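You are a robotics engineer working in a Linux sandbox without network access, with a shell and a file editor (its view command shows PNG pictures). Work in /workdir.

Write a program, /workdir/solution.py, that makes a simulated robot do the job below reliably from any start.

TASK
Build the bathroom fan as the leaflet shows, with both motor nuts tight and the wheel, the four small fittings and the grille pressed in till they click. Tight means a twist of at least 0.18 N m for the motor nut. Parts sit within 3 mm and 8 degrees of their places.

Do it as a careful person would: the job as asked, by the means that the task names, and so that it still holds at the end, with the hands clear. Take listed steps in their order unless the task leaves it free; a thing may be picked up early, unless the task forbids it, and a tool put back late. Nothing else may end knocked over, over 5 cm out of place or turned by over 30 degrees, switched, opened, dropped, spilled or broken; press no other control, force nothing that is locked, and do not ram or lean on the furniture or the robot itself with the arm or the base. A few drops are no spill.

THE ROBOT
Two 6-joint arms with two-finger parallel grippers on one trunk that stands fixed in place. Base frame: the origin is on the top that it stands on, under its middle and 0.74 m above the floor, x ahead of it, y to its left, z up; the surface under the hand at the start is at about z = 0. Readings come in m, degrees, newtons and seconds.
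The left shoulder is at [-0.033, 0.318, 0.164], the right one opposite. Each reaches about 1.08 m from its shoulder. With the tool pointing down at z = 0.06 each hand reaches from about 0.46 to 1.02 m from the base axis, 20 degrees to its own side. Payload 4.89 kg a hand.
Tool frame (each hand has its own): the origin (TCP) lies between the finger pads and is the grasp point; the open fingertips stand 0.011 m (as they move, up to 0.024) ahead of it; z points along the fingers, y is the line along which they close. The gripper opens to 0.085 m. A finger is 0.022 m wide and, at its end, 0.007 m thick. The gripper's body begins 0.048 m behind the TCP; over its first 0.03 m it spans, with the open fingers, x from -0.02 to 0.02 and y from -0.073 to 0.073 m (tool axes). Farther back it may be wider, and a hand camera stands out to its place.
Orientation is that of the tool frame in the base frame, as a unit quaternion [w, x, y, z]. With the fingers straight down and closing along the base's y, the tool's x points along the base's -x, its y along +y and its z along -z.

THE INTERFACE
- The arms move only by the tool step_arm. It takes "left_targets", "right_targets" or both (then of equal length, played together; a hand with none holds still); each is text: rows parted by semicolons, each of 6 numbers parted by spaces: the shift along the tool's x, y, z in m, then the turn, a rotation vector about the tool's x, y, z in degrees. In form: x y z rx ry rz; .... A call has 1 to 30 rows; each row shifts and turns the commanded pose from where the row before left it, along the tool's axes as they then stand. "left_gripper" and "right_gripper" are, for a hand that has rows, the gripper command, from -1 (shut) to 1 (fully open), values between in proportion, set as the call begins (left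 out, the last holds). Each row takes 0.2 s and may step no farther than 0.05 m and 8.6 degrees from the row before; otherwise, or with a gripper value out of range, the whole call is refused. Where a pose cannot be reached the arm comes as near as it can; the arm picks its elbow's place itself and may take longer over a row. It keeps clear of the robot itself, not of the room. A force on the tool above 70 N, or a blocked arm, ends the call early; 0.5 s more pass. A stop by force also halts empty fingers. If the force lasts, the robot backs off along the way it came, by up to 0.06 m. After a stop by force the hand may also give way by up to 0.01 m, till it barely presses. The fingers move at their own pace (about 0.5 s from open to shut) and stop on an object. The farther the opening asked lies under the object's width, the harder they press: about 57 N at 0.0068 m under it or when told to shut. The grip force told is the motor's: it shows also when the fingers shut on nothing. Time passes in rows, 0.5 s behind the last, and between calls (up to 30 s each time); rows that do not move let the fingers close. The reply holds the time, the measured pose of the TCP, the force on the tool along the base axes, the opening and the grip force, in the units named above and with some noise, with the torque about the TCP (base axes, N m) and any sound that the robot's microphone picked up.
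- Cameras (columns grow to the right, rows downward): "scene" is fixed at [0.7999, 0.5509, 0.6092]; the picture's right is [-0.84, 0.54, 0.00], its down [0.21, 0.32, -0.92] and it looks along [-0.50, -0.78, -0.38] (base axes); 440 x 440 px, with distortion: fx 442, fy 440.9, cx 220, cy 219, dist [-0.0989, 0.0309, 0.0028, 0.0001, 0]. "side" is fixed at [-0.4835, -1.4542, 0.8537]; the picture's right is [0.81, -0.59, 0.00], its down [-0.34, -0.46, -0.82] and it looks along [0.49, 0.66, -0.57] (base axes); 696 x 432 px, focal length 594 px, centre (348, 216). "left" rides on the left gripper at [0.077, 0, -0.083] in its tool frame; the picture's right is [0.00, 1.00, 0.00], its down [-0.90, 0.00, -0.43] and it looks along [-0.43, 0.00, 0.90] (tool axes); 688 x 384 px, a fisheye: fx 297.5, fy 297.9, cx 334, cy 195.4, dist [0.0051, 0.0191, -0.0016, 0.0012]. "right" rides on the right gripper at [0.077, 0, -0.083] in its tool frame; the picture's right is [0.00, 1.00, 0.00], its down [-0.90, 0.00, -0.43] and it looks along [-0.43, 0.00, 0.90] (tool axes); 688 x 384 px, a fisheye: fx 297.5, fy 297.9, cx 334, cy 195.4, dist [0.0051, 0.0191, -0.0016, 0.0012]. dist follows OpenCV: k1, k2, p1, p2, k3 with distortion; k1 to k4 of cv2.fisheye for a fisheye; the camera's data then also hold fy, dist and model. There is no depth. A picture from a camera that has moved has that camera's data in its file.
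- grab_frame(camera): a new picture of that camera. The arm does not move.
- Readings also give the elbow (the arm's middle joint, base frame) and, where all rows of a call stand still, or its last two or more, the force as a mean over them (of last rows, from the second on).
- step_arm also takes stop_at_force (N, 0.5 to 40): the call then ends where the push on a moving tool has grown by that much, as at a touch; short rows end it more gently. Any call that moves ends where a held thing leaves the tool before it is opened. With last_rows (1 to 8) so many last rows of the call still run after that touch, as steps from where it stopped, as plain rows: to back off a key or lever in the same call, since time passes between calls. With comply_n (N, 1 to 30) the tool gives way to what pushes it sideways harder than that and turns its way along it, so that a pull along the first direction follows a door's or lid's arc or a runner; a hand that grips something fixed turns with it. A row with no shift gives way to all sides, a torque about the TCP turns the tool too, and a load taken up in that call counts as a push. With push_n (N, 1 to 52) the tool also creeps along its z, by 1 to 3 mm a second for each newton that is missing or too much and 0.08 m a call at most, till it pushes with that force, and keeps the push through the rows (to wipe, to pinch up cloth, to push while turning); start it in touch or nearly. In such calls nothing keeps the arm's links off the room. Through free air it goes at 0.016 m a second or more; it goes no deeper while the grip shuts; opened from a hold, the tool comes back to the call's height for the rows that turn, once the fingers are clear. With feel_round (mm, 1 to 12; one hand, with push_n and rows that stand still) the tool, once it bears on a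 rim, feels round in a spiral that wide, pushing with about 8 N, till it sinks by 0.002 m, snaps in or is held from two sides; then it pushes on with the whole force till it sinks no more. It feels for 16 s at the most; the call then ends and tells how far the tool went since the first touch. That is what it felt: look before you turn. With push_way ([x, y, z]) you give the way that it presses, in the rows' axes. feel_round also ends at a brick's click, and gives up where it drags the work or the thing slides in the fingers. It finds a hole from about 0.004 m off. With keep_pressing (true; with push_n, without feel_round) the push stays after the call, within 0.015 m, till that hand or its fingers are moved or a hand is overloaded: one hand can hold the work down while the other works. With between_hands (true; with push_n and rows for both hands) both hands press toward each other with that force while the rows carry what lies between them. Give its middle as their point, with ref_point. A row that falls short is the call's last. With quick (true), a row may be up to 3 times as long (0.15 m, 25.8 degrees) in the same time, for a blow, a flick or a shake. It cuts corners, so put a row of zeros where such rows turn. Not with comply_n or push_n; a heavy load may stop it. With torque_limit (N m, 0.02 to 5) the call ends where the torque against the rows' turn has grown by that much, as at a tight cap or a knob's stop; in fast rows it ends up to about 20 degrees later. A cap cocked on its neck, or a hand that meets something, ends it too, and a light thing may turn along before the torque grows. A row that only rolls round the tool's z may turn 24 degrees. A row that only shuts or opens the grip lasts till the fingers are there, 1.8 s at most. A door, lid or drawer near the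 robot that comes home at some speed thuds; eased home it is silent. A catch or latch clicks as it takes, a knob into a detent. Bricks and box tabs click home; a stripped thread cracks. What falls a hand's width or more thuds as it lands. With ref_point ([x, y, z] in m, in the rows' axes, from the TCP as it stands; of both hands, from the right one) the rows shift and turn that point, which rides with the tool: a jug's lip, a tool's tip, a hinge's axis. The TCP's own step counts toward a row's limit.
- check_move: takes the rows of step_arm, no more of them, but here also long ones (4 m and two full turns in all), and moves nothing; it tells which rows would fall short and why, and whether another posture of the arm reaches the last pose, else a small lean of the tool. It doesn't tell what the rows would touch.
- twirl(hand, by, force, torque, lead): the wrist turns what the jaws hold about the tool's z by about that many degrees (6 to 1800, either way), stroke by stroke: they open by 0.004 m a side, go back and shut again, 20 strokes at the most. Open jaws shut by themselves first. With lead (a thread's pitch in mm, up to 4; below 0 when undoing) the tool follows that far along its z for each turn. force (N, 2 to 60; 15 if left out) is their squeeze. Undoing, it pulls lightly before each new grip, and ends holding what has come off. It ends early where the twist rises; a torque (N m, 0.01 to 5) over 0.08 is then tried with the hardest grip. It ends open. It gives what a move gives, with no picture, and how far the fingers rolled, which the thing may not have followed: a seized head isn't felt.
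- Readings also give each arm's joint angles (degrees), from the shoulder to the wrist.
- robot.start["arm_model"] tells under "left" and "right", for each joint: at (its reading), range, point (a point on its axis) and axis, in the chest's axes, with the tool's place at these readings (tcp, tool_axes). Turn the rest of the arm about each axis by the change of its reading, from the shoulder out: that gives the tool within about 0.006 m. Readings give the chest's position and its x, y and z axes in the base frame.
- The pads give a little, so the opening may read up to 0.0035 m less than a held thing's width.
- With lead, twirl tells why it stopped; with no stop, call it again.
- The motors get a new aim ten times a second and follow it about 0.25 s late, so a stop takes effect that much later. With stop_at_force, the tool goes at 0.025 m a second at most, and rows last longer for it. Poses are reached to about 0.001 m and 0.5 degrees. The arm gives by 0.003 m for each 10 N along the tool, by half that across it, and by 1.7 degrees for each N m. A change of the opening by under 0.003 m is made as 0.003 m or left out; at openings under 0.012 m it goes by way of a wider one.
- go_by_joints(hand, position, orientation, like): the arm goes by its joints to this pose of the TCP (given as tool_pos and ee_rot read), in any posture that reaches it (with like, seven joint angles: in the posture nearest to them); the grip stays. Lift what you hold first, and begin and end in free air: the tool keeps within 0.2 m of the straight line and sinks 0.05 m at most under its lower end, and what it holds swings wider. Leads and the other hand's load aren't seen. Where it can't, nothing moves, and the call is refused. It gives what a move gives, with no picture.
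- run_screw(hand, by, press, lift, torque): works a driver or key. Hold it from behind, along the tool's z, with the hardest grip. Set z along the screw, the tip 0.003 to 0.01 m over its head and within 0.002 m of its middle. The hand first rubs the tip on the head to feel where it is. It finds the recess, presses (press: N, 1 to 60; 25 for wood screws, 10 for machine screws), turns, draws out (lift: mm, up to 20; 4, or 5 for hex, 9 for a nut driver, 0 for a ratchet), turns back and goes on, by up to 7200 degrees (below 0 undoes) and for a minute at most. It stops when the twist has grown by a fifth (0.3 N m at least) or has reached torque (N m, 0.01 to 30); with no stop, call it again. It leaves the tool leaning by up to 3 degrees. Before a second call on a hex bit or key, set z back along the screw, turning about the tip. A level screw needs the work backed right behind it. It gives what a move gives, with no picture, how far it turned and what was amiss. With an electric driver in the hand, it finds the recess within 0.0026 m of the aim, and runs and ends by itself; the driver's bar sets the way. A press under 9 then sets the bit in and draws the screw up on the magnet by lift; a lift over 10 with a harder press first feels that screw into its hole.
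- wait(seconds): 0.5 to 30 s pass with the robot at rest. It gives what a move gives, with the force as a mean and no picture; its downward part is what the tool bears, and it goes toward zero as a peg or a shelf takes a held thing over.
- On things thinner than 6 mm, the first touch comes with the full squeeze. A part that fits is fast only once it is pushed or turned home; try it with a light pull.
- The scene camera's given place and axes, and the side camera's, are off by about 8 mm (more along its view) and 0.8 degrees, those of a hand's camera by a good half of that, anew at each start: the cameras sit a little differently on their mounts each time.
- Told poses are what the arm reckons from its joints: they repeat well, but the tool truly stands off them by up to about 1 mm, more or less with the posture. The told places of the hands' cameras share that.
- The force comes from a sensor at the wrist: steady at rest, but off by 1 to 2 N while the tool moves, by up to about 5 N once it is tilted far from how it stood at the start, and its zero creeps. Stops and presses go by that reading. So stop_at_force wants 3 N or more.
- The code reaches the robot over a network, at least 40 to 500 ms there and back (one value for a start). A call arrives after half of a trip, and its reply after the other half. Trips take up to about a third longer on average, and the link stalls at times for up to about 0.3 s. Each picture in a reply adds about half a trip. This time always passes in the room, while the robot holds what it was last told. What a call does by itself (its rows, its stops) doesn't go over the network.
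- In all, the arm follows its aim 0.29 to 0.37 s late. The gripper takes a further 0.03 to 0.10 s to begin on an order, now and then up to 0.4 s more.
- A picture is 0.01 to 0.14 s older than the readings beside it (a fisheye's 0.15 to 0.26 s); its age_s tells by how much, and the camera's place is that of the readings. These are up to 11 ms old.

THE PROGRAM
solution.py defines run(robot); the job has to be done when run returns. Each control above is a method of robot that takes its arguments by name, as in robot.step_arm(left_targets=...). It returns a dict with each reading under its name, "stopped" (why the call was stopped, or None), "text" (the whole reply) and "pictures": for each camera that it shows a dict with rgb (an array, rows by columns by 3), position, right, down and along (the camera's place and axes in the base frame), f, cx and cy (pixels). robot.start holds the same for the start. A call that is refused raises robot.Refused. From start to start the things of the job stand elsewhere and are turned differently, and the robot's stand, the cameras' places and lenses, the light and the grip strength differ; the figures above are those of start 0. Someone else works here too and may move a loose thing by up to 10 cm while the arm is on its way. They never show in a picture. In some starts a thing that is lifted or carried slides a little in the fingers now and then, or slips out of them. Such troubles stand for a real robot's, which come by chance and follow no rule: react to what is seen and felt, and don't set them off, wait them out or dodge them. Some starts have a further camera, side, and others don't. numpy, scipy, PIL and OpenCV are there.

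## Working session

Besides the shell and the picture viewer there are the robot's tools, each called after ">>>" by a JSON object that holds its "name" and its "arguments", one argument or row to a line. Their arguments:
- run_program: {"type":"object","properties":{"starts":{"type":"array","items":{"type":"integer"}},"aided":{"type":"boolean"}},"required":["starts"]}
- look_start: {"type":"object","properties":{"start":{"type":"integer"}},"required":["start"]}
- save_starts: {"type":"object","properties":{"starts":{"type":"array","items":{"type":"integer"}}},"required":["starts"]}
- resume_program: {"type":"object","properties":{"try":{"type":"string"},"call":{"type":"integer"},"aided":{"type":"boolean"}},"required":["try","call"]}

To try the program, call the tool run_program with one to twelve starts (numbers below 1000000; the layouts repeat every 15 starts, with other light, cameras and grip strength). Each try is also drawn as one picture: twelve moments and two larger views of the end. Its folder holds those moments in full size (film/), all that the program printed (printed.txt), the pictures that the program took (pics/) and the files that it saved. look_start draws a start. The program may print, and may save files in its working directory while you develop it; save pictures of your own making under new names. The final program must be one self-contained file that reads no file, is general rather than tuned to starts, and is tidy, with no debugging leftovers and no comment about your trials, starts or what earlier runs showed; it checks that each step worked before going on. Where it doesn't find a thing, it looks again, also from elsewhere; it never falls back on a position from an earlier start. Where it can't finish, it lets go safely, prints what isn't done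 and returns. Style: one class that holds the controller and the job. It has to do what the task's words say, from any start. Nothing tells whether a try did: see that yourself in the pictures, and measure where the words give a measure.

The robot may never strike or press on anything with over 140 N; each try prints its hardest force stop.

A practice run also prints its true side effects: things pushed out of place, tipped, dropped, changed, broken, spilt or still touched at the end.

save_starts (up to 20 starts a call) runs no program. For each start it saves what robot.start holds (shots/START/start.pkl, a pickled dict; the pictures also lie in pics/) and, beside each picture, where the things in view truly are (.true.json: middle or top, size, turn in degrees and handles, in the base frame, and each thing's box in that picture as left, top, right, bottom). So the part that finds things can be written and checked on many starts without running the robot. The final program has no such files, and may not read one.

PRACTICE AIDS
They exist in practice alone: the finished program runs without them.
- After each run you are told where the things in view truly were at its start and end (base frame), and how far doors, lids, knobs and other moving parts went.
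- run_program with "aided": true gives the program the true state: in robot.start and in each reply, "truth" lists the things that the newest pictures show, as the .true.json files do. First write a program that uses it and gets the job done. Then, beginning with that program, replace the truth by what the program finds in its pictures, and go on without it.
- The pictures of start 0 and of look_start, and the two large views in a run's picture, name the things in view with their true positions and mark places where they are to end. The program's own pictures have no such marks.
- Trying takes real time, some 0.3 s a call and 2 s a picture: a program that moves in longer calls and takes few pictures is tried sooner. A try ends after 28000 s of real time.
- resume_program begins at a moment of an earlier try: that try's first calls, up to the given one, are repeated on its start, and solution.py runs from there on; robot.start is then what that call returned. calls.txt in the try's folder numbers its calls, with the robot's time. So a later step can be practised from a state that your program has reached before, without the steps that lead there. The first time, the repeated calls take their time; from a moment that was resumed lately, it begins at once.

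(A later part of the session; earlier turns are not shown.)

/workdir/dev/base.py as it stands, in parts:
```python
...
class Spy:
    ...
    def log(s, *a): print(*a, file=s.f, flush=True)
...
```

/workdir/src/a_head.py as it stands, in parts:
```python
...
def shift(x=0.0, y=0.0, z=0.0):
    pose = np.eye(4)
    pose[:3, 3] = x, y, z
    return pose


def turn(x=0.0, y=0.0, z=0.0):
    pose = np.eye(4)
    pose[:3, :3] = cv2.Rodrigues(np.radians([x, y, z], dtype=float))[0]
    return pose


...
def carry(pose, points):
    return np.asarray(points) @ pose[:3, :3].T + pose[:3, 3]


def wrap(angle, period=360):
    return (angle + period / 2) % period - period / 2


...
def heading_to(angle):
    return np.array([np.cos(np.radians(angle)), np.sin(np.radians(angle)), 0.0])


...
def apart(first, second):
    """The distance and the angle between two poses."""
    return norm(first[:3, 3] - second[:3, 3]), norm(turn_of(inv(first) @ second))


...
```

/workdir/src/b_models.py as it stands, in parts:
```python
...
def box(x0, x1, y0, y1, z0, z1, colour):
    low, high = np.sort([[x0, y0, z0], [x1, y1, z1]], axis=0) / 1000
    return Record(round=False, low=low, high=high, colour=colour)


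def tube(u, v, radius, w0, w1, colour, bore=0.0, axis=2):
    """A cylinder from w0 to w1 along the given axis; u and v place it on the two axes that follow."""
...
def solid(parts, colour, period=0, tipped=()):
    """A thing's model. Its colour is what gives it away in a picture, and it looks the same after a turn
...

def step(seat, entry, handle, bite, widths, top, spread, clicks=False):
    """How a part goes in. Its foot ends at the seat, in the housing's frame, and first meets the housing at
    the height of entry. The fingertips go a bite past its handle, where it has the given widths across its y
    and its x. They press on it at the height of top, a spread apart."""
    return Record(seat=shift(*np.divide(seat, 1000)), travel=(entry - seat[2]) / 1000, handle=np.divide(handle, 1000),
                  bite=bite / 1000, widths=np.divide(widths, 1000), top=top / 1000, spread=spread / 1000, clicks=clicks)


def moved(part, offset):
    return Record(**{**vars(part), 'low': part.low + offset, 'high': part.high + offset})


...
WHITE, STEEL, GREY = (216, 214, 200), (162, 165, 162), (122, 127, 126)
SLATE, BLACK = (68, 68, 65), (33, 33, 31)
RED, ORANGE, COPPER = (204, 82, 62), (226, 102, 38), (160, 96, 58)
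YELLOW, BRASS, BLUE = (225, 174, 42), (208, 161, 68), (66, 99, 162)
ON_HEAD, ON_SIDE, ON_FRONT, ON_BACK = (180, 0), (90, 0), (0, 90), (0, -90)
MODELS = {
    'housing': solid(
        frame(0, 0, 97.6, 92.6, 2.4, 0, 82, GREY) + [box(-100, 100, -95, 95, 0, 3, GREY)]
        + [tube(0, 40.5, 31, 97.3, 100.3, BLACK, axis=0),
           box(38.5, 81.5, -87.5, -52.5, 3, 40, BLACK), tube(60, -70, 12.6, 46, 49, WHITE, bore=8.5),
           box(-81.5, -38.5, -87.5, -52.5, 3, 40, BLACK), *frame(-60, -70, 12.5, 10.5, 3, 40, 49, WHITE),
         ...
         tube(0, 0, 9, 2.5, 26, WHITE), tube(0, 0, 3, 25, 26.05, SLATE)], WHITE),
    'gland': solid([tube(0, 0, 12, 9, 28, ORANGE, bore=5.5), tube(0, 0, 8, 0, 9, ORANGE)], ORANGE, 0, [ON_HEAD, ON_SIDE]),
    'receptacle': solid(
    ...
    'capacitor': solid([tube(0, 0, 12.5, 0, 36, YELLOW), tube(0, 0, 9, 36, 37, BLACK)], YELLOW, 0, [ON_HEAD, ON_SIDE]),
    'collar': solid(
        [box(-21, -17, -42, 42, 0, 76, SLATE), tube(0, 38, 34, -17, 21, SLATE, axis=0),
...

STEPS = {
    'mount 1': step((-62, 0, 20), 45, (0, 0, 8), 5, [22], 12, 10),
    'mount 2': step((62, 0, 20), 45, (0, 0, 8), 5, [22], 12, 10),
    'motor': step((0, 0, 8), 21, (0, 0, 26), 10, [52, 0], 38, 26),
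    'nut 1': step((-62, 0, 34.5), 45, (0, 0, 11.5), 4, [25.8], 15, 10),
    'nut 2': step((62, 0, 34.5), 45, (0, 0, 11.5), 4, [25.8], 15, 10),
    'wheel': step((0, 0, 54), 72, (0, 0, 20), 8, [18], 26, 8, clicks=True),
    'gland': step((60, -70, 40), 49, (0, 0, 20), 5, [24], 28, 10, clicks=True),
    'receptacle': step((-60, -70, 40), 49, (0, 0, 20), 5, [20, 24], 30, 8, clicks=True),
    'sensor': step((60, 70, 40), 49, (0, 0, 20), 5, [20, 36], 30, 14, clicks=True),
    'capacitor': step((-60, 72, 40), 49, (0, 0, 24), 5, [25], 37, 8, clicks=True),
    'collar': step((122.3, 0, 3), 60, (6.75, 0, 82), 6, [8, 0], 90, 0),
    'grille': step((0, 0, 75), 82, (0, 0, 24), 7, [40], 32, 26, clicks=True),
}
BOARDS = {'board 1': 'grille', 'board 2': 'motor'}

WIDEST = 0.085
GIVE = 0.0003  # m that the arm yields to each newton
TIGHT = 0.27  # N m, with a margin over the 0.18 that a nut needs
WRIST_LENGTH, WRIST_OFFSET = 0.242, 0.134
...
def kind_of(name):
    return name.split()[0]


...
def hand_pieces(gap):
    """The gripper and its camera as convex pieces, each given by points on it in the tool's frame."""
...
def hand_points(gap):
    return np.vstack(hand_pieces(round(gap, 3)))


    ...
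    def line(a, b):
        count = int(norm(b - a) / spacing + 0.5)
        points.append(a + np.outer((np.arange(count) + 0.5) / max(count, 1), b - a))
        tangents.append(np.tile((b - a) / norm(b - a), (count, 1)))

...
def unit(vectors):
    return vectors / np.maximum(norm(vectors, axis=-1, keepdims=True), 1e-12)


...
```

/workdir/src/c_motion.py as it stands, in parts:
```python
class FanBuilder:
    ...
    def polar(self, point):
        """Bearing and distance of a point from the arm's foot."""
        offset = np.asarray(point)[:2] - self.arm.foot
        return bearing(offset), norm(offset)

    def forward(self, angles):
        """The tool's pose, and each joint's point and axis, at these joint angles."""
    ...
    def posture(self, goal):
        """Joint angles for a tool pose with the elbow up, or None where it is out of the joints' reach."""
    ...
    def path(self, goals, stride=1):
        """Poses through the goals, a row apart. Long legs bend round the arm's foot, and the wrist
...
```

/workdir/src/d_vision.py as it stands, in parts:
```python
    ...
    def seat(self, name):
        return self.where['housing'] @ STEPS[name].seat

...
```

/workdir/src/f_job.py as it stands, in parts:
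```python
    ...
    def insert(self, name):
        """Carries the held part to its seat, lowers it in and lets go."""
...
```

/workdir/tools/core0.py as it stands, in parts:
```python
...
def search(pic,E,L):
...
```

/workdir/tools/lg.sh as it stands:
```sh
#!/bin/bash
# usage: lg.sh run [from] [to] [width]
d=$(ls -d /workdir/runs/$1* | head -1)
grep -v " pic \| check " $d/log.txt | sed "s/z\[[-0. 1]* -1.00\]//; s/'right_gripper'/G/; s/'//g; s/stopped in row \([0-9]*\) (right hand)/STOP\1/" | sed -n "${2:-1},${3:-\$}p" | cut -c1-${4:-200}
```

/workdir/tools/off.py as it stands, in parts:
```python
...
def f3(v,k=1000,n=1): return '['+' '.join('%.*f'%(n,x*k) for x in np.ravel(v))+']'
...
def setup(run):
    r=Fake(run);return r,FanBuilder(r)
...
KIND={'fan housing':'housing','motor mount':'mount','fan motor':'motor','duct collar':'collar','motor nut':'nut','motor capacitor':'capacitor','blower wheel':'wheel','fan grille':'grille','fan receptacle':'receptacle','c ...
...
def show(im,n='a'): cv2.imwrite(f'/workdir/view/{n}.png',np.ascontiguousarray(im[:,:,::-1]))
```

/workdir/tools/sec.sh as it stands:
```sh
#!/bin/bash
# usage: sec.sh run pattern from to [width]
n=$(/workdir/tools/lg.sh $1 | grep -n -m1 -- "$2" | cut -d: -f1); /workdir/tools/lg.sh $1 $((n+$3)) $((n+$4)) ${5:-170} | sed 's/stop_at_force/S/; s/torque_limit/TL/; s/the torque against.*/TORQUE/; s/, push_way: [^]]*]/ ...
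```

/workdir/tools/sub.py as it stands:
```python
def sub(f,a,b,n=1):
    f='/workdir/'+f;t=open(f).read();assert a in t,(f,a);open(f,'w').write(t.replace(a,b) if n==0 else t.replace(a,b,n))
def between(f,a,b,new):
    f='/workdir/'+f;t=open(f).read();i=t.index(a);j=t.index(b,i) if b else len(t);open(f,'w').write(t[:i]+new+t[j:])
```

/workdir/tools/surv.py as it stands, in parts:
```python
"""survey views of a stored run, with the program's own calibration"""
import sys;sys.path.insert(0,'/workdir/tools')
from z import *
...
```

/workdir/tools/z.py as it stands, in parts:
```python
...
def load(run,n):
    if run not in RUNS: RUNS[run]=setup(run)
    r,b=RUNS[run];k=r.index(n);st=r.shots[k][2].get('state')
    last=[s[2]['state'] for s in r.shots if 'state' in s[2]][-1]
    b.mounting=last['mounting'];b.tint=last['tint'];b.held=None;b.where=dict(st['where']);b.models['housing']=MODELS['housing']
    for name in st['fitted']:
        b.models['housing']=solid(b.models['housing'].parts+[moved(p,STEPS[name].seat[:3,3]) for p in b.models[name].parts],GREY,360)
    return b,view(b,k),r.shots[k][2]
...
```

```bash
cd /workdir && export OMP_NUM_THREADS=1; cat > /tmp/r1.py <<'E'
import sys;sys.path.insert(0,'/workdir/tools')
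from off import *
r,b=setup('020_start0')
D=pickle.load(open('/workdir/runs/021_start0/reach.pkl','rb'))
import collections,re
print(collections.Counter(re.sub(r'[-0-9., ]+',' ',d['t'])[:90] for d in D).most_common(5))
R=[]
for d in D:
    a=b.posture(d['P'])
    if a is None or d['k']==0: continue
    _,P,A=b.forward(a);w=carry(d['P'],[0,0,-WRIST_LENGTH])
    R.append([d['k'],d['be'],d['lean'],wrap(d['yaw']-d['be']),b.polar(w)[1]*1000,w[2]*1000,b.polar(P[3])[1]*1000,P[3][2]*1000,*a[1:5],'body' in d['t']])
R=np.array(R);np.set_printoptions(suppress=True,linewidth=200,precision=0);print(len(R),b.arm.range)
for lean in (0,5,10,15,20,30,45,60):
    S=R[R[:,2]==lean];line=[]
    for z in np.arange(140,460,30):
        T=S[(S[:,5]>=z)&(S[:,5]<z+30)]
        if len(T): line.append('%d:%d-%d'%(z,T[:,4].min(),T[:,4].max()))
    print(lean,*line)
pickle.dump(R,open('/tmp/R.pkl','wb'))
S=R[(R[:,2]<=20)&(R[:,5]>320)];print(S[S[:,4].argsort()][::8])
E
python3 /tmp/r1.py
```

```text
[("right hand would fall short: row (row : the arm would meet the robot's body; short by m an", 357), ('right hand would fall short: row (row : joint at its end ( is at the shoulder); short by m', 32), ('every row is in reach', 31)]
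343 [[-170.  170.]
 [ -95.  112.]
 [   2.  164.]
 [ -66.  273.]
 [-170.  170.]
 [-175.  175.]]
0 260:234-254 290:204-229 320:189-219 350:209-209 380:174-204 410:174-199
5 260:234-249 290:194-234 320:194-229 350:174-219 380:174-204 410:174-204
10 260:214-249 290:209-239 320:194-234 350:174-225 380:174-209 410:189-209
15 230:239-259 260:219-260 290:199-249 320:174-234 350:174-229 380:174-224 410:174-219
20 230:249-264 260:224-260 290:209-254 320:189-244 350:199-239 380:194-239 410:174-234
30 230:264-275 260:239-265 290:194-245 320:189-229 350:174-204 380:174-174
45 170:254-254 200:264-279 230:274-275 260:239-259 290:174-249 320:174-234 350:174-174
60 140:264-274 170:270-279 200:254-290 230:249-270 260:184-265 290:174-229
[[  30.   18.   15. -171.  175.  375.   15.  361.  -63.  152.   97.   77.    0.]
 [  30.   14.   10. -177.  175.  352.   15.  341.  -63.  155.   98.   82.    0.]
 [  30.   47.   10.   78.  175.  398.   15.  387.  -63.  149.   92.   98.    0.]
 [  28.  -15.   15.  179.  185.  346.   30.  327.  -57.  157.  111.   79.    1.]
 [  27.  -60.   20. -139.  190.  349.   35.  347.  -56.  154.   99.   70.    1.]
 [  26.   75.    5.  176.  195.  321.   43.  314.  -52.  158.  111.   87.    1.]
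 [  26.  -37.    5.   28.  195.  436.   42.  439.  -55.  140.   84.   95.    1.]
 [  25.  -26.    5.  -16.  200.  439.   49.  447.  -54.  139.   81.   92.    1.]
 [  25.  -31.   15. -111.  200.  426.   49.  436.  -54.  141.   82.   76.    1.]
 [  25.  -14.    5. -136.  200.  435.   49.  434.  -54.  141.   87.   85.    1.]
 [  24.   58.    5. -105.  205.  404.   56.  408.  -52.  145.   90.   86.    1.]
 [  24.    5.    5.   33.  205.  411.   56.  414.  -52.  144.   90.   95.    1.]
 [  23.  -74.   20. -104.  210.  408.   63.  423.  -51.  142.   82.   72.    1.]
 [  23.  -34.    0.   35.  210.  328.   62.  328.  -47.  156.  109.   90.    1.]
 [  23.  -39.    0. -132.  210.  335.   62.  335.  -47.  155.  107.   90.    1.]
 [  22.  -31.    5. -105.  215.  353.   69.  356.  -47.  151.  102.   85.    1.]
 [  21.   32.   10.  -99.  220.  343.   75.  351.  -45.  152.  102.   81.    1.]
 [  21.  -70.   10. -108.  220.  375.   75.  381.  -47.  148.   97.   81.    1.]
 [  20.   63.   20.  -97.  225.  382.   83.  399.  -46.  145.   89.   73.    1.]
 [  19.   11.   20.  -28.  230.  413.   93.  446.  -45.  138.   73.   93.    1.]
 [  18.  -20.   20.  -74.  235.  400.   97.  427.  -44.  140.   81.   78.    1.]]
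```

```bash
cd /workdir && export OMP_NUM_THREADS=1; cat > /tmp/r2.py <<'E'
import sys;sys.path.insert(0,'/workdir/tools')
from off import *
r,b=setup('020_start0')
D=[d for d in pickle.load(open('/workdir/runs/021_start0/reach.pkl','rb')) if 0<d['k']<30 and "robot's body" in d['t'] and b.posture(d['P']) is not None]
np.set_printoptions(suppress=True,linewidth=200,precision=3);print(b.arm.point,b.arm.axis,b.arm.at)
def seg(p,a,c): t=np.clip((p-a)@(c-a)/((c-a)@(c-a)),0,1);return norm(p-a-t*(c-a))
X=[]
for d in D:
    a=b.posture(d['P']);_,P,A=b.forward(a);w=carry(d['P'],[0,0,-WRIST_LENGTH]);q=turn(z=-a[0])@shift(*-np.r_[b.arm.foot,0])
    X.append(np.r_[d['lean'],a[1:],carry(q,P[3]),carry(q,P[4]),carry(q,w),carry(q,d['P'][:3,3])])
X=np.array(X);pickle.dump(X,open('/tmp/X.pkl','wb'))
im=np.full((700,1400,3),255,np.uint8)
for k,(c0,name) in enumerate(((6,'P3'),(9,'P4'),(12,'wrist'))):
    for x in X:
        p=(int(150+k*450+x[c0]*1400),int(760-x[c0+2]*1400));cv2.circle(im,p,3,(int(x[0]*4),int(np.clip(128+(x[4]-90)*5,0,255)),255-int(x[0]*4)),-1)
    for g in np.arange(0,.26,.05): cv2.line(im,(int(150+k*450+g*1400),0),(int(150+k*450+g*1400),700),(200,200,200))
for g in np.arange(0.1,.55,.05): cv2.line(im,(0,int(760-g*1400)),(1400,int(760-g*1400)),(200,200,200));cv2.putText(im,'%.2f'%g,(0,int(760-g*1400)),0,.5,(0,0,0))
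show(im)
E
python3 /tmp/r2.py
```

```text
[[ 0.06  -0.42   0.164]
 [ 0.198 -0.416  0.164]
 [ 0.067 -0.429  0.589]
 [ 0.078 -0.82   0.6  ]
 [ 0.205 -0.817  0.6  ]
 [ 0.208 -0.917  0.5  ]] [[ 0.     0.     1.   ]
 [ 1.     0.027  0.   ]
 [ 1.     0.027  0.   ]
 [-1.    -0.027  0.   ]
 [-0.027  1.    -0.   ]
 [ 0.    -0.    -1.   ]] [-88.44   1.2   87.13  88.34  90.   -88.41]
```

View /workdir/view/a.png

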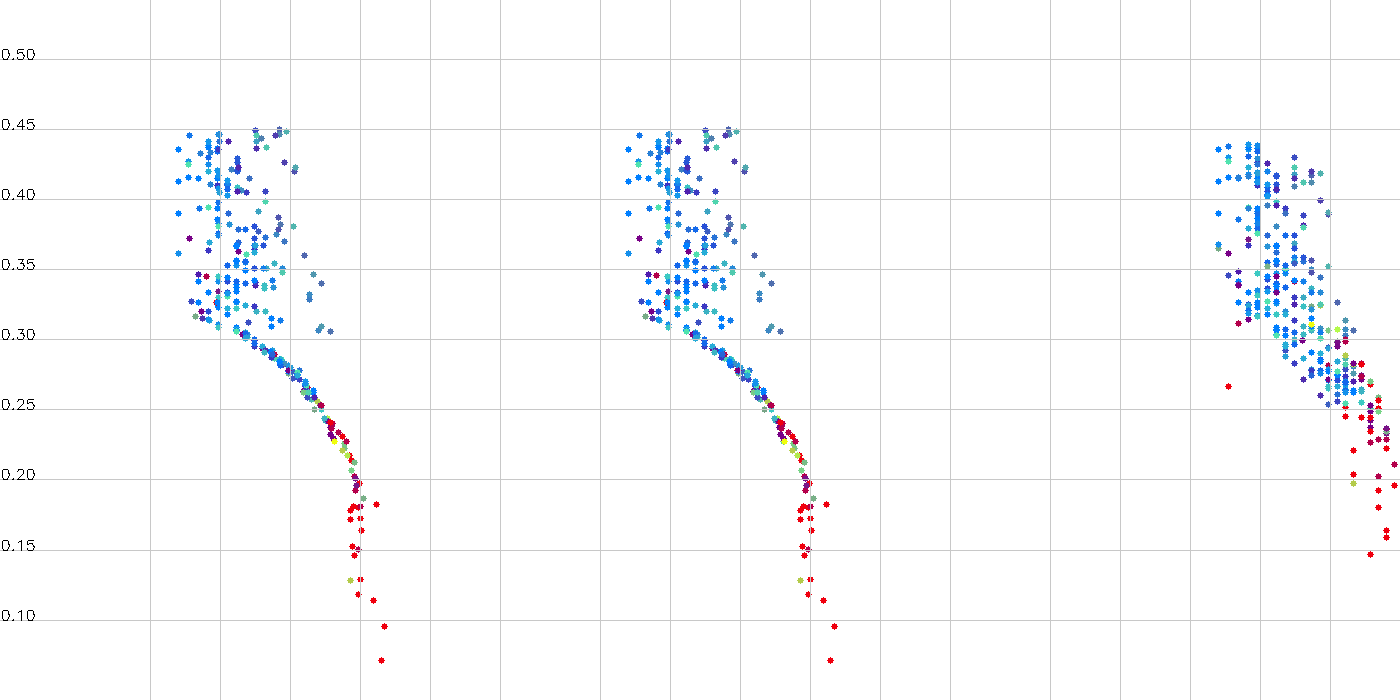

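```bash
cd /workdir && export OMP_NUM_THREADS=1; cat >> /tmp/r2.py <<'E'
sh=np.array([0,0,.164]);d3=np.where(X[:,8]>.164,np.hypot(X[:,6],X[:,8]-.164),X[:,6]);print('d3',np.percentile(d3[X[:,8]<.3],[0,10,50,90,100]))
Y=X[d3>.158];print(len(Y))
for back in (0.3,.27,.242,.21,.18,.15,.12,.09,.06,.03,0):
    ds=[]
    for x in Y:
        u=np.array([np.sin(np.radians(x[1])),0,np.cos(np.radians(x[1]))]);a=np.array([0,.138,.164]);p=x[15:18]+(x[12:15]-x[15:18])*back/.242
        ds.append(seg(p,a,a+.425*u))
    print(back,np.percentile(ds,[0,10,50,90,100]))
E
python3 /tmp/r2.py | tail -13
```

```text
d3 [0.143 0.148 0.151 0.154 0.167]
175
0.3 [0.116 0.265 0.306 0.352 0.366]
0.27 [0.134 0.243 0.281 0.325 0.34 ]
0.242 [0.153 0.222 0.26  0.301 0.316]
0.21 [0.146 0.201 0.235 0.274 0.288]
0.18 [0.134 0.185 0.214 0.251 0.263]
0.15 [0.129 0.171 0.195 0.228 0.271]
0.12 [0.13  0.159 0.179 0.205 0.287]
0.09 [0.135 0.146 0.167 0.185 0.305]
0.06 [0.122 0.135 0.161 0.172 0.324]
0.03 [0.104 0.127 0.157 0.17  0.349]
0 [0.093 0.123 0.16  0.181 0.377]
```

```bash
cd /workdir && export OMP_NUM_THREADS=1; cat >> /tmp/r2.py <<'E'
DD=[d for d,k in zip(D,d3>.158) if k]
print('----')
def segs(p,a,c): t=np.clip((p-a)@(c-a)/((c-a)@(c-a)),0,1);return norm(p-a-t[:,None]*(c-a),axis=1)
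def test(name,pts,y0,y1):
    ds=[]
    for d,x in zip(DD,Y):
        a=b.posture(d['P']);q=turn(z=-a[0])@shift(*-np.r_[b.arm.foot,0])
        ds.append(segs(carry(q@d['P'],pts),np.array([0,y0,.164]),np.array([0,y1,.164])).min())
    print(name,y0,y1,np.percentile(ds,[0,10,25,50,75,90,100]));return np.array(ds)
H=hand_pieces(.085)
for y1 in (.138,.2):
    test('all',np.vstack(H),0,y1);test('nocam',np.vstack(H[:-1]),0,y1)
    for z0,z1 in ((0,-.16),(-.05,-.16),(-.1,-.16),(-.05,-.24)): ds=test('axis %g %g'%(z0,z1),np.linspace([0,0,z0],[0,0,z1],20),0,y1)
E
python3 /tmp/r2.py | sed -n '/----/,$p'
```

```text
----
all 0 0.138 [0.049 0.069 0.077 0.084 0.087 0.092 0.261]
nocam 0 0.138 [0.067 0.078 0.083 0.087 0.093 0.127 0.261]
axis 0 -0.16 0 0.138 [0.093 0.121 0.136 0.149 0.161 0.168 0.288]
axis -0.05 -0.16 0 0.138 [0.115 0.133 0.146 0.157 0.162 0.168 0.288]
axis -0.1 -0.16 0 0.138 [0.128 0.15  0.16  0.17  0.182 0.19  0.288]
axis -0.05 -0.24 0 0.138 [0.115 0.133 0.146 0.157 0.162 0.168 0.262]
all 0 0.2 [0.024 0.065 0.073 0.081 0.086 0.09  0.254]
nocam 0 0.2 [0.024 0.076 0.08  0.085 0.093 0.127 0.254]
axis 0 -0.16 0 0.2 [0.092 0.119 0.132 0.149 0.159 0.167 0.284]
axis -0.05 -0.16 0 0.2 [0.092 0.131 0.144 0.153 0.161 0.168 0.284]
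axis -0.1 -0.16 0 0.2 [0.093 0.149 0.159 0.169 0.181 0.189 0.284]
axis -0.05 -0.24 0 0.2 [0.092 0.131 0.144 0.153 0.161 0.168 0.262]
```

```bash
cd /workdir && export OMP_NUM_THREADS=1; cat > /tmp/r3.py <<'E'
import sys,re;sys.path.insert(0,'/workdir/tools')
from off import *
r,b=setup('020_start0')
def segs(p,a,c): t=np.clip((p-a)@(c-a)/((c-a)@(c-a)),0,1);return norm(p-a-t[:,None]*(c-a),axis=1)
def rooms(T,g):
    a=b.posture(T)
    if a is None: return (-1,-1,-1)
    P=b.forward(a)[1];d=P[3]-P[0];d[2]=max(d[2],0)
    return norm(d),segs(carry(T,hand_points(g)[::9]),P[0],P[1]).min(),segs(carry(T,hand_points(.085)[::9]),P[0],P[1]).min()
out=[]
for f in glob.glob('/workdir/runs/02*/log.txt')+glob.glob('/workdir/runs/01[89]*/log.txt'):
    for l in open(f):
        m=re.search(r' R .*\[(.*?)\] yaw (\S+) z\[(.*?)\].* g (\S+)/',l)
        if not m: continue
        p=np.array(m[1].split(),float)/1000;z=unit(np.array(m[3].split(),float))
        if b.polar(p)[1]>.28: continue
        y=heading_to(float(m[2])+90);y[2]=-(y@z)/z[2];y=unit(y);T=shift(*p);T[:3,:3]=np.c_[np.cross(y,z),y,z]
        out.append((*rooms(T,float(m[4])/1000),'blocked' in l,f[14:26],l[:4],m[4]))
for key in (0,1):
    for o in sorted(out,key=lambda o:o[key])[:40:3]: print('%.3f %.3f %.3f'%o[:3],*o[3:])
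    print()
for o in out:
    if o[3]: print('%.3f %.3f %.3f'%o[:3],*o[3:])
E
python3 /tmp/r3.py
```

```text
0.162 0.131 0.132 False 020_start4/l 85 t 34.5
0.164 0.082 0.084 False 018_start12/ 69 t 34.1
0.164 0.099 0.099 False 018_start4/l 48 t 21.2
0.165 0.083 0.085 False 020_start12/ 37 t 34.1
0.166 0.108 0.112 False 020_start4/l 101  9.9
0.166 0.085 0.085 False 018_start12/ 50 t 21.1
0.168 0.130 0.130 False 020_start4/l 87 t 20.9
0.169 0.124 0.128 False 018_start0/l 49 t 20.3
0.170 0.124 0.128 False 019_start0/l 49 t 19.5
0.171 0.154 0.147 False 020_start12/ 77 t 30.0
0.171 0.158 0.145 False 019_start12/ 91 t 29.5
0.172 0.138 0.136 False 019_start4/l 559  22.9
0.172 0.084 0.084 False 020_start12/ 39 t 20.9
0.173 0.128 0.130 False 020_start0/l 37 t 33.9

0.174 0.049 0.049 False 018_start0/l 171  21.1
0.174 0.051 0.051 False 020_start0/l 75 t 20.3
0.176 0.051 0.051 False 018_start0/l 147  20.8
0.176 0.052 0.052 False 018_start0/l 123  20.8
0.174 0.057 0.049 False 018_start0/l 172  33.6
0.175 0.058 0.050 False 018_start0/l 275  34.4
0.174 0.058 0.051 False 018_start0/l 250  34.4
0.174 0.058 0.051 False 018_start0/l 100  33.9
0.176 0.059 0.051 False 018_start0/l 199  33.6
0.175 0.059 0.051 False 018_start0/l 228  33.6
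0.176 0.060 0.052 False 020_start0/l 74 t 33.9
0.177 0.061 0.053 False 020_start0/l 72 t 33.9
0.175 0.077 0.076 False 020_start4/l 150  31.9
0.243 0.078 0.078 False 019_start4/l 397  84.7

0.221 0.085 0.085 True 020_start4/l 320  85.3
0.221 0.095 0.095 True 020_start12/ 171  85.2
0.233 0.092 0.092 True 019_start4/l 297  84.7
```

```bash
cd /workdir && export OMP_NUM_THREADS=1; cat > /tmp/r4.py <<'E'
import sys;sys.path.insert(0,'/workdir/tools')
from off import *
from scipy.optimize import minimize,differential_evolution
r,b=setup('020_start0')
D=[d for d in pickle.load(open('/workdir/runs/021_start0/reach.pkl','rb')) if 0<d['k'] and b.posture(d['P']) is not None]
Q=[];edge=[]
for d in D:
    a=b.posture(d['P']);P=b.forward(a)[1];v=P[3]-P[0];v[2]=max(v[2],0)
    Q.append(turn(z=-a[0])@shift(*-P[0])@d['P']);edge.append(norm(v)>.158 and d['k']<30 and "robot's body" in d['t'])
Q=np.array(Q);edge=np.array(edge)
def dist(p):
    hx,hy,z0,z1,y0,y1=p;t=np.linspace(y0,y1,15);S=np.c_[0*t,t,0*t,1+0*t]
    L=np.einsum('nij,kj->nki',inv(Q),S)[...,:3]
    return norm(np.maximum(abs(L-[0,0,(z0+z1)/2])-[hx,hy,abs(z0-z1)/2],0),axis=2).min(1)
def cost(p):
    d=dist(p);m=np.median(d[edge]);return np.minimum(abs(d[edge]-m),.02).mean()+np.maximum(m-d[~edge],0).sum()/edge.sum()
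res=differential_evolution(cost,[(0,.06),(0,.1),(-.25,-.03),(-.1,.03),(0,.15),(.1,.2)],maxiter=60,seed=1,polish=False)
d=dist(res.x);print(res.x.round(3),res.fun,np.percentile(d[edge],[0,5,25,50,75,95,100]).round(3),np.percentile(d[~edge],[0,5,25]).round(3))
for k in np.flatnonzero(edge&(abs(d-np.median(d[edge]))>.008))[:25]: print(round(d[k],3),round(D[k]['be']),D[k]['lean'],round(wrap(D[k]['yaw']-D[k]['be'])),f3(D[k]['P'][:3,3],n=0))
E
python3 /tmp/r4.py
```

```text
[ 0.005  0.054 -0.059 -0.033  0.135  0.131] 0.008002175406516593 [0.093 0.1   0.105 0.108 0.119 0.172 0.352] [0.096 0.109 0.136]
0.13 -25 0 -66 [241 -504 144]
0.336 -48 60 -152 [439 -700 43]
0.157 -9 5 122 [266 -470 151]
0.136 -27 20 -19 [225 -474 86]
0.127 -78 0 -78 [103 -621 77]
0.133 1 0 -2 [260 -417 195]
0.098 -43 0 89 [199 -549 100]
0.352 6 60 -164 [519 -316 26]
0.1 -84 15 27 [47 -577 165]
0.118 38 20 -51 [160 -259 190]
0.098 -80 15 -8 [97 -574 135]
0.322 -44 60 -150 [456 -661 59]
0.165 -79 20 -38 [147 -602 45]
0.121 11 20 -28 [206 -352 185]
0.093 -42 0 -85 [193 -541 149]
0.184 78 0 -29 [107 -195 68]
0.127 -72 15 -27 [140 -577 116]
0.095 37 20 -61 [167 -247 129]
0.134 74 15 -42 [71 -227 111]
0.147 57 5 -51 [157 -237 118]
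0.198 -1 30 -178 [376 -419 162]
0.133 -73 10 -51 [148 -601 118]
0.159 60 5 -36 [152 -233 101]
0.1 -43 0 87 [196 -546 174]
0.097 72 0 75 [118 -239 173]
```

```bash
cd /workdir && tools/lg.sh 020_start9 | grep -n ">> housing\|=====\|TROUBLE [^t]\|TROUBLE the " | cut -c1-110 | awk '/=====/{printf "\n%s",$2$3;next}{printf " %s %s,%s",$4,$5,$6}' ; echo; tools/sec.sh 020_start12 "wheel TROUBLE" -5 9 170; tools/sec.sh 020_start2 "grille TROUBLE" -5 3 170
```

```text
 0 [348.4,-591.2
mount1 0.8192 [348.8,-590.8 0.7691 [348.7,-590.9
mount2 0.8491 [348.1,-590.8 0.7896 [348.3,-590.5
motorcpu 0.9071 [348.6,-590.9 0.8107 [348.6,-590.5
glandcpu 0.739 [348.4,-590.6 0.7133 [348.4,-590.9
receptaclecpu
sensorcpu 0.6128 [348.3,-591.9 0.7599 [348.3,-592.2
capacitorcpu 0.7556 [348.5,-591.7 0.7987 [348.3,-591.6
collarcpu 0.5959 [348.1,-592.0 0.7128 [347.8,-592.1
nut1 0.3929 [346.4,-593.6 1 TROUBLE,the 0.7333 [344.3,-595.8 0.6781 [344.6,-595.7
nut2 0.7355 [343.5,-596.0 0.7069 [343.2,-595.7
wheelcpu 0.7375 [343.2,-596.5 0.7782 [343.4,-596.4
grillecpu TROUBLE the,hand
===== wheel cpu 82
854 t1144 x8 {G: -0.294} [435.7 -823.4 92.8] yaw -59.5  F [-0.4 -0.1 0.1] Tz 0.01 g 30.5/0
   >> wheel 0.8423 [432.8 -824.5 19.0] tilt 0 yaw -180.0 | err [0.8 0.5 0.0] tilt 0 yaw -90.0
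858 t1148 x1 {G: -0.294} [435.3 -823.2 92.5] yaw -59.5  F [-0.3 0.1 0.2] Tz 0.01 g 30.5/0
859 t1151 x2 {S: 6} [435.0 -822.7 42.6] yaw -59.5  F [-0.4 -0.3 0.3] Tz 0.03 g 30.5/0
   >> wheel TROUBLE the fingers met something on their way down 0 
860 t1152 x2  [435.2 -823.0 129.5] yaw -59.5  F [-0.5 -0.2 -0.6] Tz -0.01 g 30.5/0
862 t1155 x6 {G: 1.0} [468.3 -830.5 139.2] yaw -16.7 z[-0.25 0.07 -0.97] F [-0.9 0.1 -0.1] Tz 0.01 g 85.2/0
865 t1159 x10 {G: 1.0} [433.4 -853.2 138.9] yaw -96.8 z[0.03 0.26 -0.97] F [-0.1 0.6 0.1] Tz 0.00 g 85.2/0
   >> wheel sought 0.8928 [433.2 -824.4 19.0] tilt 0 yaw -180.0 | err [1.2 0.6 0.0] tilt 0 yaw -90.0
   >> wheel seated -0.12 [300.5 -579.1 71.5] tilt 0 yaw -161.1 | err [-131.5 245.9 52.5] tilt 0 yaw -90.0
869 t1164 x4 {G: -0.294} [435.6 -822.2 92.7] yaw -89.4  F [-0.7 -0.3 0.8] Tz 0.01 g 30.0/0
   >> wheel 0.8378 [433.1 -824.3 19.0] tilt 0 yaw -180.0 | err [1.1 0.7 0.0] tilt 0 yaw -90.0
873 t1167 x1 {G: -0.294} [433.6 -824.8 92.8] yaw -89.5  F [-0.4 0.0 0.1] Tz 0.01 g 30.0/0
874 t1170 x2 {S: 6} [433.6 -824.8 42.4] yaw -89.5  F [-0.9 -0.1 0.7] Tz 0.00 g 30.0/0
===== grille cpu 104
580 t890 x8 {G: 0.224} [385.0 -299.2 93.7] yaw -0.5  F [0.3 0.0 0.6] Tz 0.00 g 52.7/0
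   >> grille 0.9779 [381.8 -299.3 22.5] tilt 0 yaw 89.6 | err [-1.2 0.7 -0.5] tilt 0 yaw -90.0
584 t892 x1 {G: 0.224} [382.5 -298.9 93.5] yaw -0.6  F [0.4 -0.2 0.6] Tz 0.01 g 52.7/0
585 t895 x2 {S: 6} [382.9 -298.8 43.3] yaw -0.6  F [0.5 -0.1 0.5] Tz 0.01 g 52.7/0
   >> grille TROUBLE the fingers met something on their way down 0 
586 t896 x2  [382.0 -298.9 126.0] yaw -0.5  F [0.3 0.0 0.2] Tz 0.01 g 52.7/0
588 t899 x7 {G: 1.0} [404.6 -273.1 136.8] yaw 50.5 z[-0.16 -0.20 -0.97] F [-0.1 0.0 -0.5] Tz -0.03 g 85.3/0
591 t902 x10 {G: 1.0} [411.6 -314.5 136.4] yaw -29.6 z[-0.22 0.13 -0.97] F [-0.1 1.0 1.0] Tz 0.04 g 85.3/0
```

```bash
cd /workdir && tools/sec.sh 020_start2 "===== nut 2" 14 75 150 | sed 's/ \[[-0-9. ]*\] yaw/&/; s/ F \[[^]]*\]//' | cut -c1-110 | awk 'NR<12 || NR>34'; grep -h "heard" runs/020*/log.txt | sed 's/.*heard: //; s/ .*//' | sort | uniq -c
```

```text
   >> housing 0.6331 [345.2 -604.2 41.0] tilt 0 yaw -94.3 | err [0.2 0.8 0.0] tilt 0 yaw -94.0
493 t739 x1  [341.2 -660.9 83.0] yaw -64.1  Tz 0.01 g 25.8/53
494 t741 x1 {S: 5} [340.6 -661.0 73.4] yaw -64.1  Tz 0.01 g 25.8/52 STOP1: TOUCH
495 t742 x4 {push_n: 9} [340.6 -661.0 73.4] yaw -64.1  Tz 0.01 g 25.8/53
   >> left 0.006721 
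496 t743 x1 {G: -0.205} [340.6 -661.0 73.3] yaw -64.1  Tz 0.02 g 34.3/0
497 t746 x7  [340.8 -661.1 73.1] yaw -261.7  Tz 0.03 g 34.3/0
498 t747 x1 {G: -0.464} [341.0 -661.0 73.2] yaw -261.8  Tz 0.03 g 25.2/17
499 t751 x14 {TL: 0.09} [339.8 -660.1 72.5] yaw -222.3  Tz 0.06 g 25.2/16
500 t752 x1 {G: -0.275} [339.8 -660.1 72.5] yaw -222.5  Tz 0.04 g 30.9/0
501 t756 x14  [341.3 -661.1 72.3] yaw -261.8  Tz 0.01 g 30.9/0
525 t818 x1 {G: -0.464} [340.8 -661.1 67.3] yaw -262.1  Tz 0.02 g 25.8/16
526 t822 x14 {TL: 0.09} [341.0 -660.7 66.1] yaw -157.3  Tz -0.01 g 25.2/15 STOP13: the torque grew by the amou
527 t823 x1 {G: -0.275} [340.9 -660.7 66.1] yaw -157.0  Tz 0.02 g 30.9/0
528 t826 x11  [341.0 -660.6 65.7] yaw -261.9  Tz 0.02 g 30.9/0
529 t827 x1 {G: -1.0} [340.8 -660.7 65.8] yaw -262.0  Tz 0.03 g 25.8/53
530 t828 x1  [340.8 -660.7 65.8] yaw -268.9  Tz 0.02 g 25.8/54
531 t829 x1  [340.8 -660.7 65.7] yaw 84.3  Tz 0.17 g 25.8/53
532 t830 x1  [340.8 -660.7 65.7] yaw 81.4  Tz 0.21 g 25.8/54
533 t831 x1  [340.8 -660.7 65.7] yaw 78.4  Tz 0.28 g 25.8/54
534 t832 x1  [340.8 -660.7 65.7] yaw 75.5  Tz 0.19 g 25.8/53
535 t834 x1  [340.7 -660.6 65.7] yaw 72.4  Tz 0.29 g 25.8/53
536 t835 x1  [340.8 -660.5 65.8] yaw 69.2  Tz 0.25 g 25.8/53
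537 t836 x1  [340.7 -660.6 65.9] yaw 66.5  Tz 0.22 g 25.5/54
538 t838 x1  [340.7 -660.5 66.0] yaw 63.3  Tz 0.16 g 25.5/53
539 t838 x1  [340.8 -660.4 66.0] yaw 60.2  Tz 0.17 g 25.2/54
540 t840 x1  [340.8 -660.4 66.1] yaw 57.6  Tz 0.33 g 25.2/54
541 t842 x1 {G: -0.275} [341.0 -661.5 66.1] yaw 57.0  Tz 0.01 g 31.3/0
543 t844 x2  [340.8 -660.7 129.9] yaw 57.0  Tz -0.01 g 31.3/0
544 t848 x14 {G: -0.765} [340.4 -662.1 82.7] yaw -48.2  Tz 0.01 g 9.9/0
545 t849 x1 {S: 5} [340.4 -662.3 74.3] yaw -48.0  Tz 0.01 g 9.9/0 STOP1: TOUCH
   >> touch 0.0003043 
546 t851 x5 {push_n: 15} [340.4 -662.3 74.3] yaw -48.0  Tz 0.01 g 9.9/0
   >> pressed 0.0003043 
547 t852 x2  [340.1 -661.8 128.4] yaw -48.0  Tz -0.01 g 9.9/0
   >> nut 2 seated 0.9374 [339.7 -660.2 42.0] tilt 0 yaw -94.3 | err [-0.3 0.8 0.0] tilt 0 yaw 72.0
===== wheel cpu 102
551 t855 x6 {G: -0.294} [429.4 -833.4 92.3] yaw -45.3  Tz 0.01 g 29.9/0
   >> wheel 0.8119 [429.5 -832.2 19.0] tilt 0 yaw -180.0 | err [-0.5 0.8 0.0] tilt 0 yaw -87.0
     28 snap
      1 thud
```

```bash
cd /workdir && for s in 0 2 9 12; do tools/lg.sh 020_start$s | awk '/=====/{on=($2=="nut");if(on)printf "\n%s%s ",$2,$3} on&&/torque_limit/{n++; match($0,/Tz [-0-9.]*/); printf "(%s%s)",substr($0,RSTART+3,RLENGTH-3),($0~/STOP/?"S":"");f=0;go=1} on&&go&&/G: -1.0/{f=1} /G: -0.2/{f=0} />> touch/{go=0} on&&f{match($0,/Tz [-0-9.]* g [0-9.\/]*/);printf " %s",substr($0,RSTART+3,RLENGTH-3)}' | sed 's/ g /:/g; s/0\././g'; done; echo
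```

```text
nut1 (-.01)(.02)(.02)(.01)(-.03)(-.02)(-.03S) -.01:25.6/57 .05:25.6/56 .11:25.6/57 .12:25.6/57 .04:25.6/57 .20:25.3/56 .27:25.3/57
nut2 
nut1 (.01)(.01)(-.02)(.03)(.02)(-.03)(-.01S) -.04:25.5/53 .02:25.5/54 .10:25.5/54 .15:25.2/54 .12:25.2/53 .17:25.2/54 .25:25.2/54 .27:25.2/54
nut2 (.06)(.04)(.02)(.00)(.01)(.05)(-.01S) .03:25.8/53 .02:25.8/54 .17:25.8/53 .21:25.8/54 .28:25.8/54 .19:25.8/53 .29:25.8/53 .25:25.8/53 .22:25.5/54 .16:25.5/53 .17:25.2/54 .33:25.2/54
nut1 (.02)(-.02)(-.02)(.01)(-.05)(-.05)(-.16S) -.02:25.5/47 .15:25.2/47 .21:25.2/47 .23:25.2/47 .28:25.2/46
nut2 (-.04)(.02)(-.04)(.01)(-.04)(-.05)(.00S) .16:26.0/47 .36:26.0/46
nut1 (.04)(.02)(.00)(.02)(.03)(.04)(-.06S) -.08:25.7/54 .25:25.7/54 .31:25.7/54
nut2 (.01)(.04)(.01)(.01)(.00)(.02)(-.14S) .15:25.7/54 .36:25.7/53
```

```bash
cd /workdir && grep -h "feel_round" runs/0*/log.txt | sed 's/.* g [0-9.]*\/[0-9]* //' | cut -c1-330 | sed 's/[0-9]\+\.[0-9]*/N/g' | sort | uniq -c | sort -rn | head -12; for s in 0 2 4 7 9 12; do tools/lg.sh 020_start$s | awk '/=====/{printf " |%s",substr($2,1,3)} /feel_round/{printf " FEEL"} />> left/{printf " %.1f",$3*1000}'; echo; done
```

```text
      3 the right tool went since the first touch: [-N, N, -N] stopped in row 3 (right hand): it sank and bears again, or is held from two sides; the commanded pose is now the measured one
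      2 the right tool went since the first touch: [N, -N, -N] stopped in row 3 (right hand): it sank and bears again, or is held from two sides; the commanded pose is now the measured one
      2 the right tool went since the first touch: [-N, N, -N] heard: snap stopped in row 3 (right hand): it sank and bears again, or is held from two sides; the commanded pose is now the measured one
      2 the right tool went since the first touch: [-N, -N, -N] stopped in row 3 (right hand): it sank and bears again, or is held from two sides; the commanded pose is now the measured one
      2 the right tool went since the first touch: [-N, -N, -N] heard: snap stopped in row 3 (right hand): it sank and bears again, or is held from two sides; the commanded pose is now the measured one
      1 the right tool went since the first touch: [N, N, -N] heard: snap stopped in row 3 (right hand): it sank and bears again, or is held from two sides; the commanded pose is now the measured one
      1 the right tool went since the first touch: [-N, N, -N]
      1 the right tool went since the first touch: [-N, -N, -N]
 |mou -0.8 |mou 0.6 |mot 1.8 |gla 1.1 |rec 1.5 |sen 4.4 |cap FEEL 0.9 |col 0.2 |nut 6.0 |nut
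 |mou 12.6 |mou 14.1 |mot 1.6 |gla -0.2 |rec -0.6 |sen FEEL 1.2 |cap |col -0.1 |nut 5.8 |nut 6.7 |whe 7.5 |gri 1.6
 |mou -0.9 |mou 12.7 |mot 1.9 |gla 0.1 |rec -0.3 |sen 3.4 |cap FEEL 0.3 |col 0.1 |nut |nut |whe 1.5 |gri
 |mou 3.1 |mou -0.8 |mot 2.6 |gla 1.1 |rec 1.7 |sen 2.9 |cap FEEL 0.8 |col -0.1 |nut
 |mou -0.7 |mou -1.2 |mot 4.0 |gla 1.1 |rec |sen FEEL 1.5 |cap FEEL 3.7 |col FEEL 0.3 |nut FEEL 4.3 |nut 5.8 |whe 1.1 |gri 2.0
 |mou -1.8 |mou -0.7 |mot 1.7 |gla FEEL -2.3 |rec FEEL -1.2 |sen FEEL 2.1 |cap 5.1 |col -0.1 |nut 5.7 |nut 5.6 |whe 4.6 |gri 1.7
```

```bash
cd /workdir && export OMP_NUM_THREADS=1; cat > tools/slides.py <<'E'
"""true in-hand slides between consecutive pictures: python3 tools/slides.py RUNPREFIX..."""
import sys;sys.path.insert(0,'/workdir/tools')
from off import *
n=0
for pre in sys.argv[1:]:
  for f in sorted(glob.glob(f'/workdir/runs/{pre}*/shots.pkl')):
    last=None;S=pickle.load(open(f,'rb'))
    for k,p,rep in S:
        h=rep.get('state',{}).get('held')
        if not h: last=None;continue
        w,x,y,z=rep['right_ee_rot'];T=shift(*rep['right_tool_pos']);T[:3,:3]=Rotation.from_quat([x,y,z,w]).as_matrix()
        c=[(carry(inv(T),t['centre']),t) for t in rep.get('truth',[]) if KIND.get(t['name'])==kind_of(h['name'])]
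        if not c: continue
        c,t=min(c,key=lambda q:norm(q[0]));plan=carry(inv(h['grip']),MODELS[kind_of(h['name'])].centre)
        ref=plan if last is None else last;n+=last is None
        if norm(c-ref)>(.003 if last is None else .0018): print(f[14:26],k,h['name'],'first' if last is None else 'later',f3(c-ref),'tilt',t.get('tilt'),'g',rep['right_finger_gap'])
        last=c
print(n,'carries')
E
python3 tools/slides.py 018 019 020
```

```text
018_start0/s 463 nut 1 later [1.0 1.2 1.2] tilt 29 g 0.0253
018_start0/s 467 nut 1 later [-1.4 -1.5 0.9] tilt 25 g 0.0253
018_start7/s 333 nut 1 first [2.9 -0.4 -6.0] tilt 0 g 0.0257
019_start0/s 169 nut 1 first [-0.4 -0.0 -3.3] tilt 0 g 0.0259
019_start12/ 148 nut 1 first [2.8 0.3 -6.6] tilt 0 g 0.0257
019_start4/s 55 mount 1 later [0.2 0.4 1.9] tilt 0 g 0.02
019_start4/s 189 nut 1 first [0.8 0.4 -3.6] tilt 0 g 0.0252
019_start4/s 496 nut 2 first [2.3 0.4 -2.2] tilt 0 g 0.0252
019_start4/s 525 nut 2 first [1.8 0.1 -4.4] tilt 0 g 0.0261
020_start0/s 330 capacitor first [-3.0 0.3 2.7] tilt 90 g 0.0243
020_start0/s 484 nut 2 first [2.0 -0.1 -3.9] tilt 0 g 0.0256
020_start4/s 89 mount 2 first [2.7 -0.2 -6.7] tilt 0 g 0.0209
020_start7/s 333 nut 1 first [3.1 -0.2 -3.6] tilt 0 g 0.026
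113 carries
```

```bash
cd /workdir && python3 - <<'E'
import sys;sys.path.insert(0,'tools')
from sub import *
M='src/b_models.py'
between(M,"    'gland': solid(","    'collar': solid(","""    'gland': solid([tube(0, 0, 11.6, 7.3, 28, ORANGE, bore=5.7), tube(0, 0, 7.5, 0, 7.3, ORANGE)],
                   ORANGE, 0, [ON_HEAD, ON_SIDE]),
    'receptacle': solid(
        [box(-12, 12, -10, 10, 1.3, 30, WHITE), box(-10, 10, -8, 8, 0, 1.3, WHITE)]
        + [box(x - 0.75, x + 0.75, -4, 4, 29, 30.05, BLACK) for x in (-6, 6)],
        WHITE, 180, [ON_HEAD, ON_SIDE, ON_FRONT]),
    'sensor': solid(
        [box(-18, 18, -10, 10, 1.7, 28, BLUE), box(-16, 16, -8, 8, 0, 1.7, BLUE), tube(0, 0, 5.6, 28, 32, WHITE)]
        + [box(x - 0.5, x + 0.5, -6, 6, 27, 28.05, BLACK) for x in (-15.5, -12.7, -9.9, 9.9, 12.7, 15.5)],
        BLUE, 180, [ON_HEAD, ON_SIDE, ON_FRONT]),
    'capacitor': solid([tube(0, 0, 12.6, 0, 35.6, YELLOW), tube(0, 0, 9, 35.6, 37, BLACK)], YELLOW, 0, [ON_HEAD, ON_SIDE]),
""")
between(M,"def step(seat","def moved(",'''def step(seat, entry, lodged, handle, bite, widths, top, spread, clicks=False):
    """How a part goes in. Its foot ends at the seat, in the housing's frame; it first meets the housing at
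    the height of entry and is surely caught at that of lodged. The fingertips go a bite past its handle, where
    it has the given widths across its y and its x. They press on it at the height of top, a spread apart."""
    return Record(seat=shift(*np.divide(seat, 1000)), travel=(entry - seat[2]) / 1000, lodged=(lodged - seat[2]) / 1000,
                  handle=np.divide(handle, 1000), bite=bite / 1000, widths=np.divide(widths, 1000), top=top / 1000,
                  spread=spread / 1000, clicks=clicks)


''')
between(M,"STEPS = {","WIDEST =","""STEPS = {
    'mount 1': step((-62, 0, 20), 45, 40, (0, 0, 8), 5, [22], 12, 10),
    'mount 2': step((62, 0, 20), 45, 40, (0, 0, 8), 5, [22], 12, 10),
    'motor': step((0, 0, 8), 21, 16, (0, 0, 26), 10, [52, 0], 40, 26),
    'nut 1': step((-62, 0, 34.5), 45, 42.5, (0, 0, 11.5), 4, [25.8], 15, 10),
    'nut 2': step((62, 0, 34.5), 45, 42.5, (0, 0, 11.5), 4, [25.8], 15, 10),
    'wheel': step((0, 0, 54), 72, 66, (0, 0, 20), 8, [18], 25.5, 8, clicks=True),
    'gland': step((60, -70, 40), 49, 45, (0, 0, 20), 5, [23.6], 28, 10, clicks=True),
    'receptacle': step((-60, -70, 40), 49, 45, (0, 0, 20), 5, [20, 24], 30, 8, clicks=True),
    'sensor': step((60, 70, 40), 49, 45, (0, 0, 19), 5, [20, 36], 32, 4, clicks=True),
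    'capacitor': step((-60, 72, 40), 49, 45.5, (0, 0, 24), 5, [25], 37, 8, clicks=True),
    'collar': step((122.3, 0, 3), 60, 10, (6.75, 0, 82), 6, [8, 0], 89.3, 0),
    'grille': step((0, 0, 75), 82, 79, (0, 0, 24), 7, [40], 32.7, 26, clicks=True),
}
BOARDS = ('board 1', 'board 2')

""")
sub(M,"TIGHT = 0.27 ","TIGHT = 0.25 ")
E
grep -n "sensor" -B1 -A3 runs/020_start0/printed.txt | head -5; python3 - <<'E'
from PIL import Image
import glob
print(glob.glob('/workdir/view/*'))
E
```

```text
2-missing grille
3:sensor: it has not gone home
4:sensor: there is no room to take it
5:sensor: there is no room to take it
6:sensor: there is no room to take it
['/workdir/view/cal_8.pkl', '/workdir/view/house1.png', '/workdir/view/cal_7.pkl', '/workdir/view/sensor.png', '/workdir/view/cal2.pkl', '/workdir/view/leaf1.png', '/workdir/view/cal_1.pkl', '/workdir/view/receptacle.png', '/workdir/view/s0_right.png', '/workdir/view/cal_4.pkl', '/workdir/view/house0.png', '/workdir/view/cal0.pkl', '/workdir/view/gland.png', '/workdir/view/capacitor.png', '/workdir/view/leaf0.png', '/workdir/view/s0_scene.png', '/workdir/view/cal_5.pkl', '/workdir/view/cal_2.pkl', '/workdir/view/cal_3.pkl', '/workdir/view/cal_6.pkl', '/workdir/view/cal1.pkl', '/workdir/view/s0_side.png', '/workdir/view/b.png', '/workdir/view/s0_left.png']
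```

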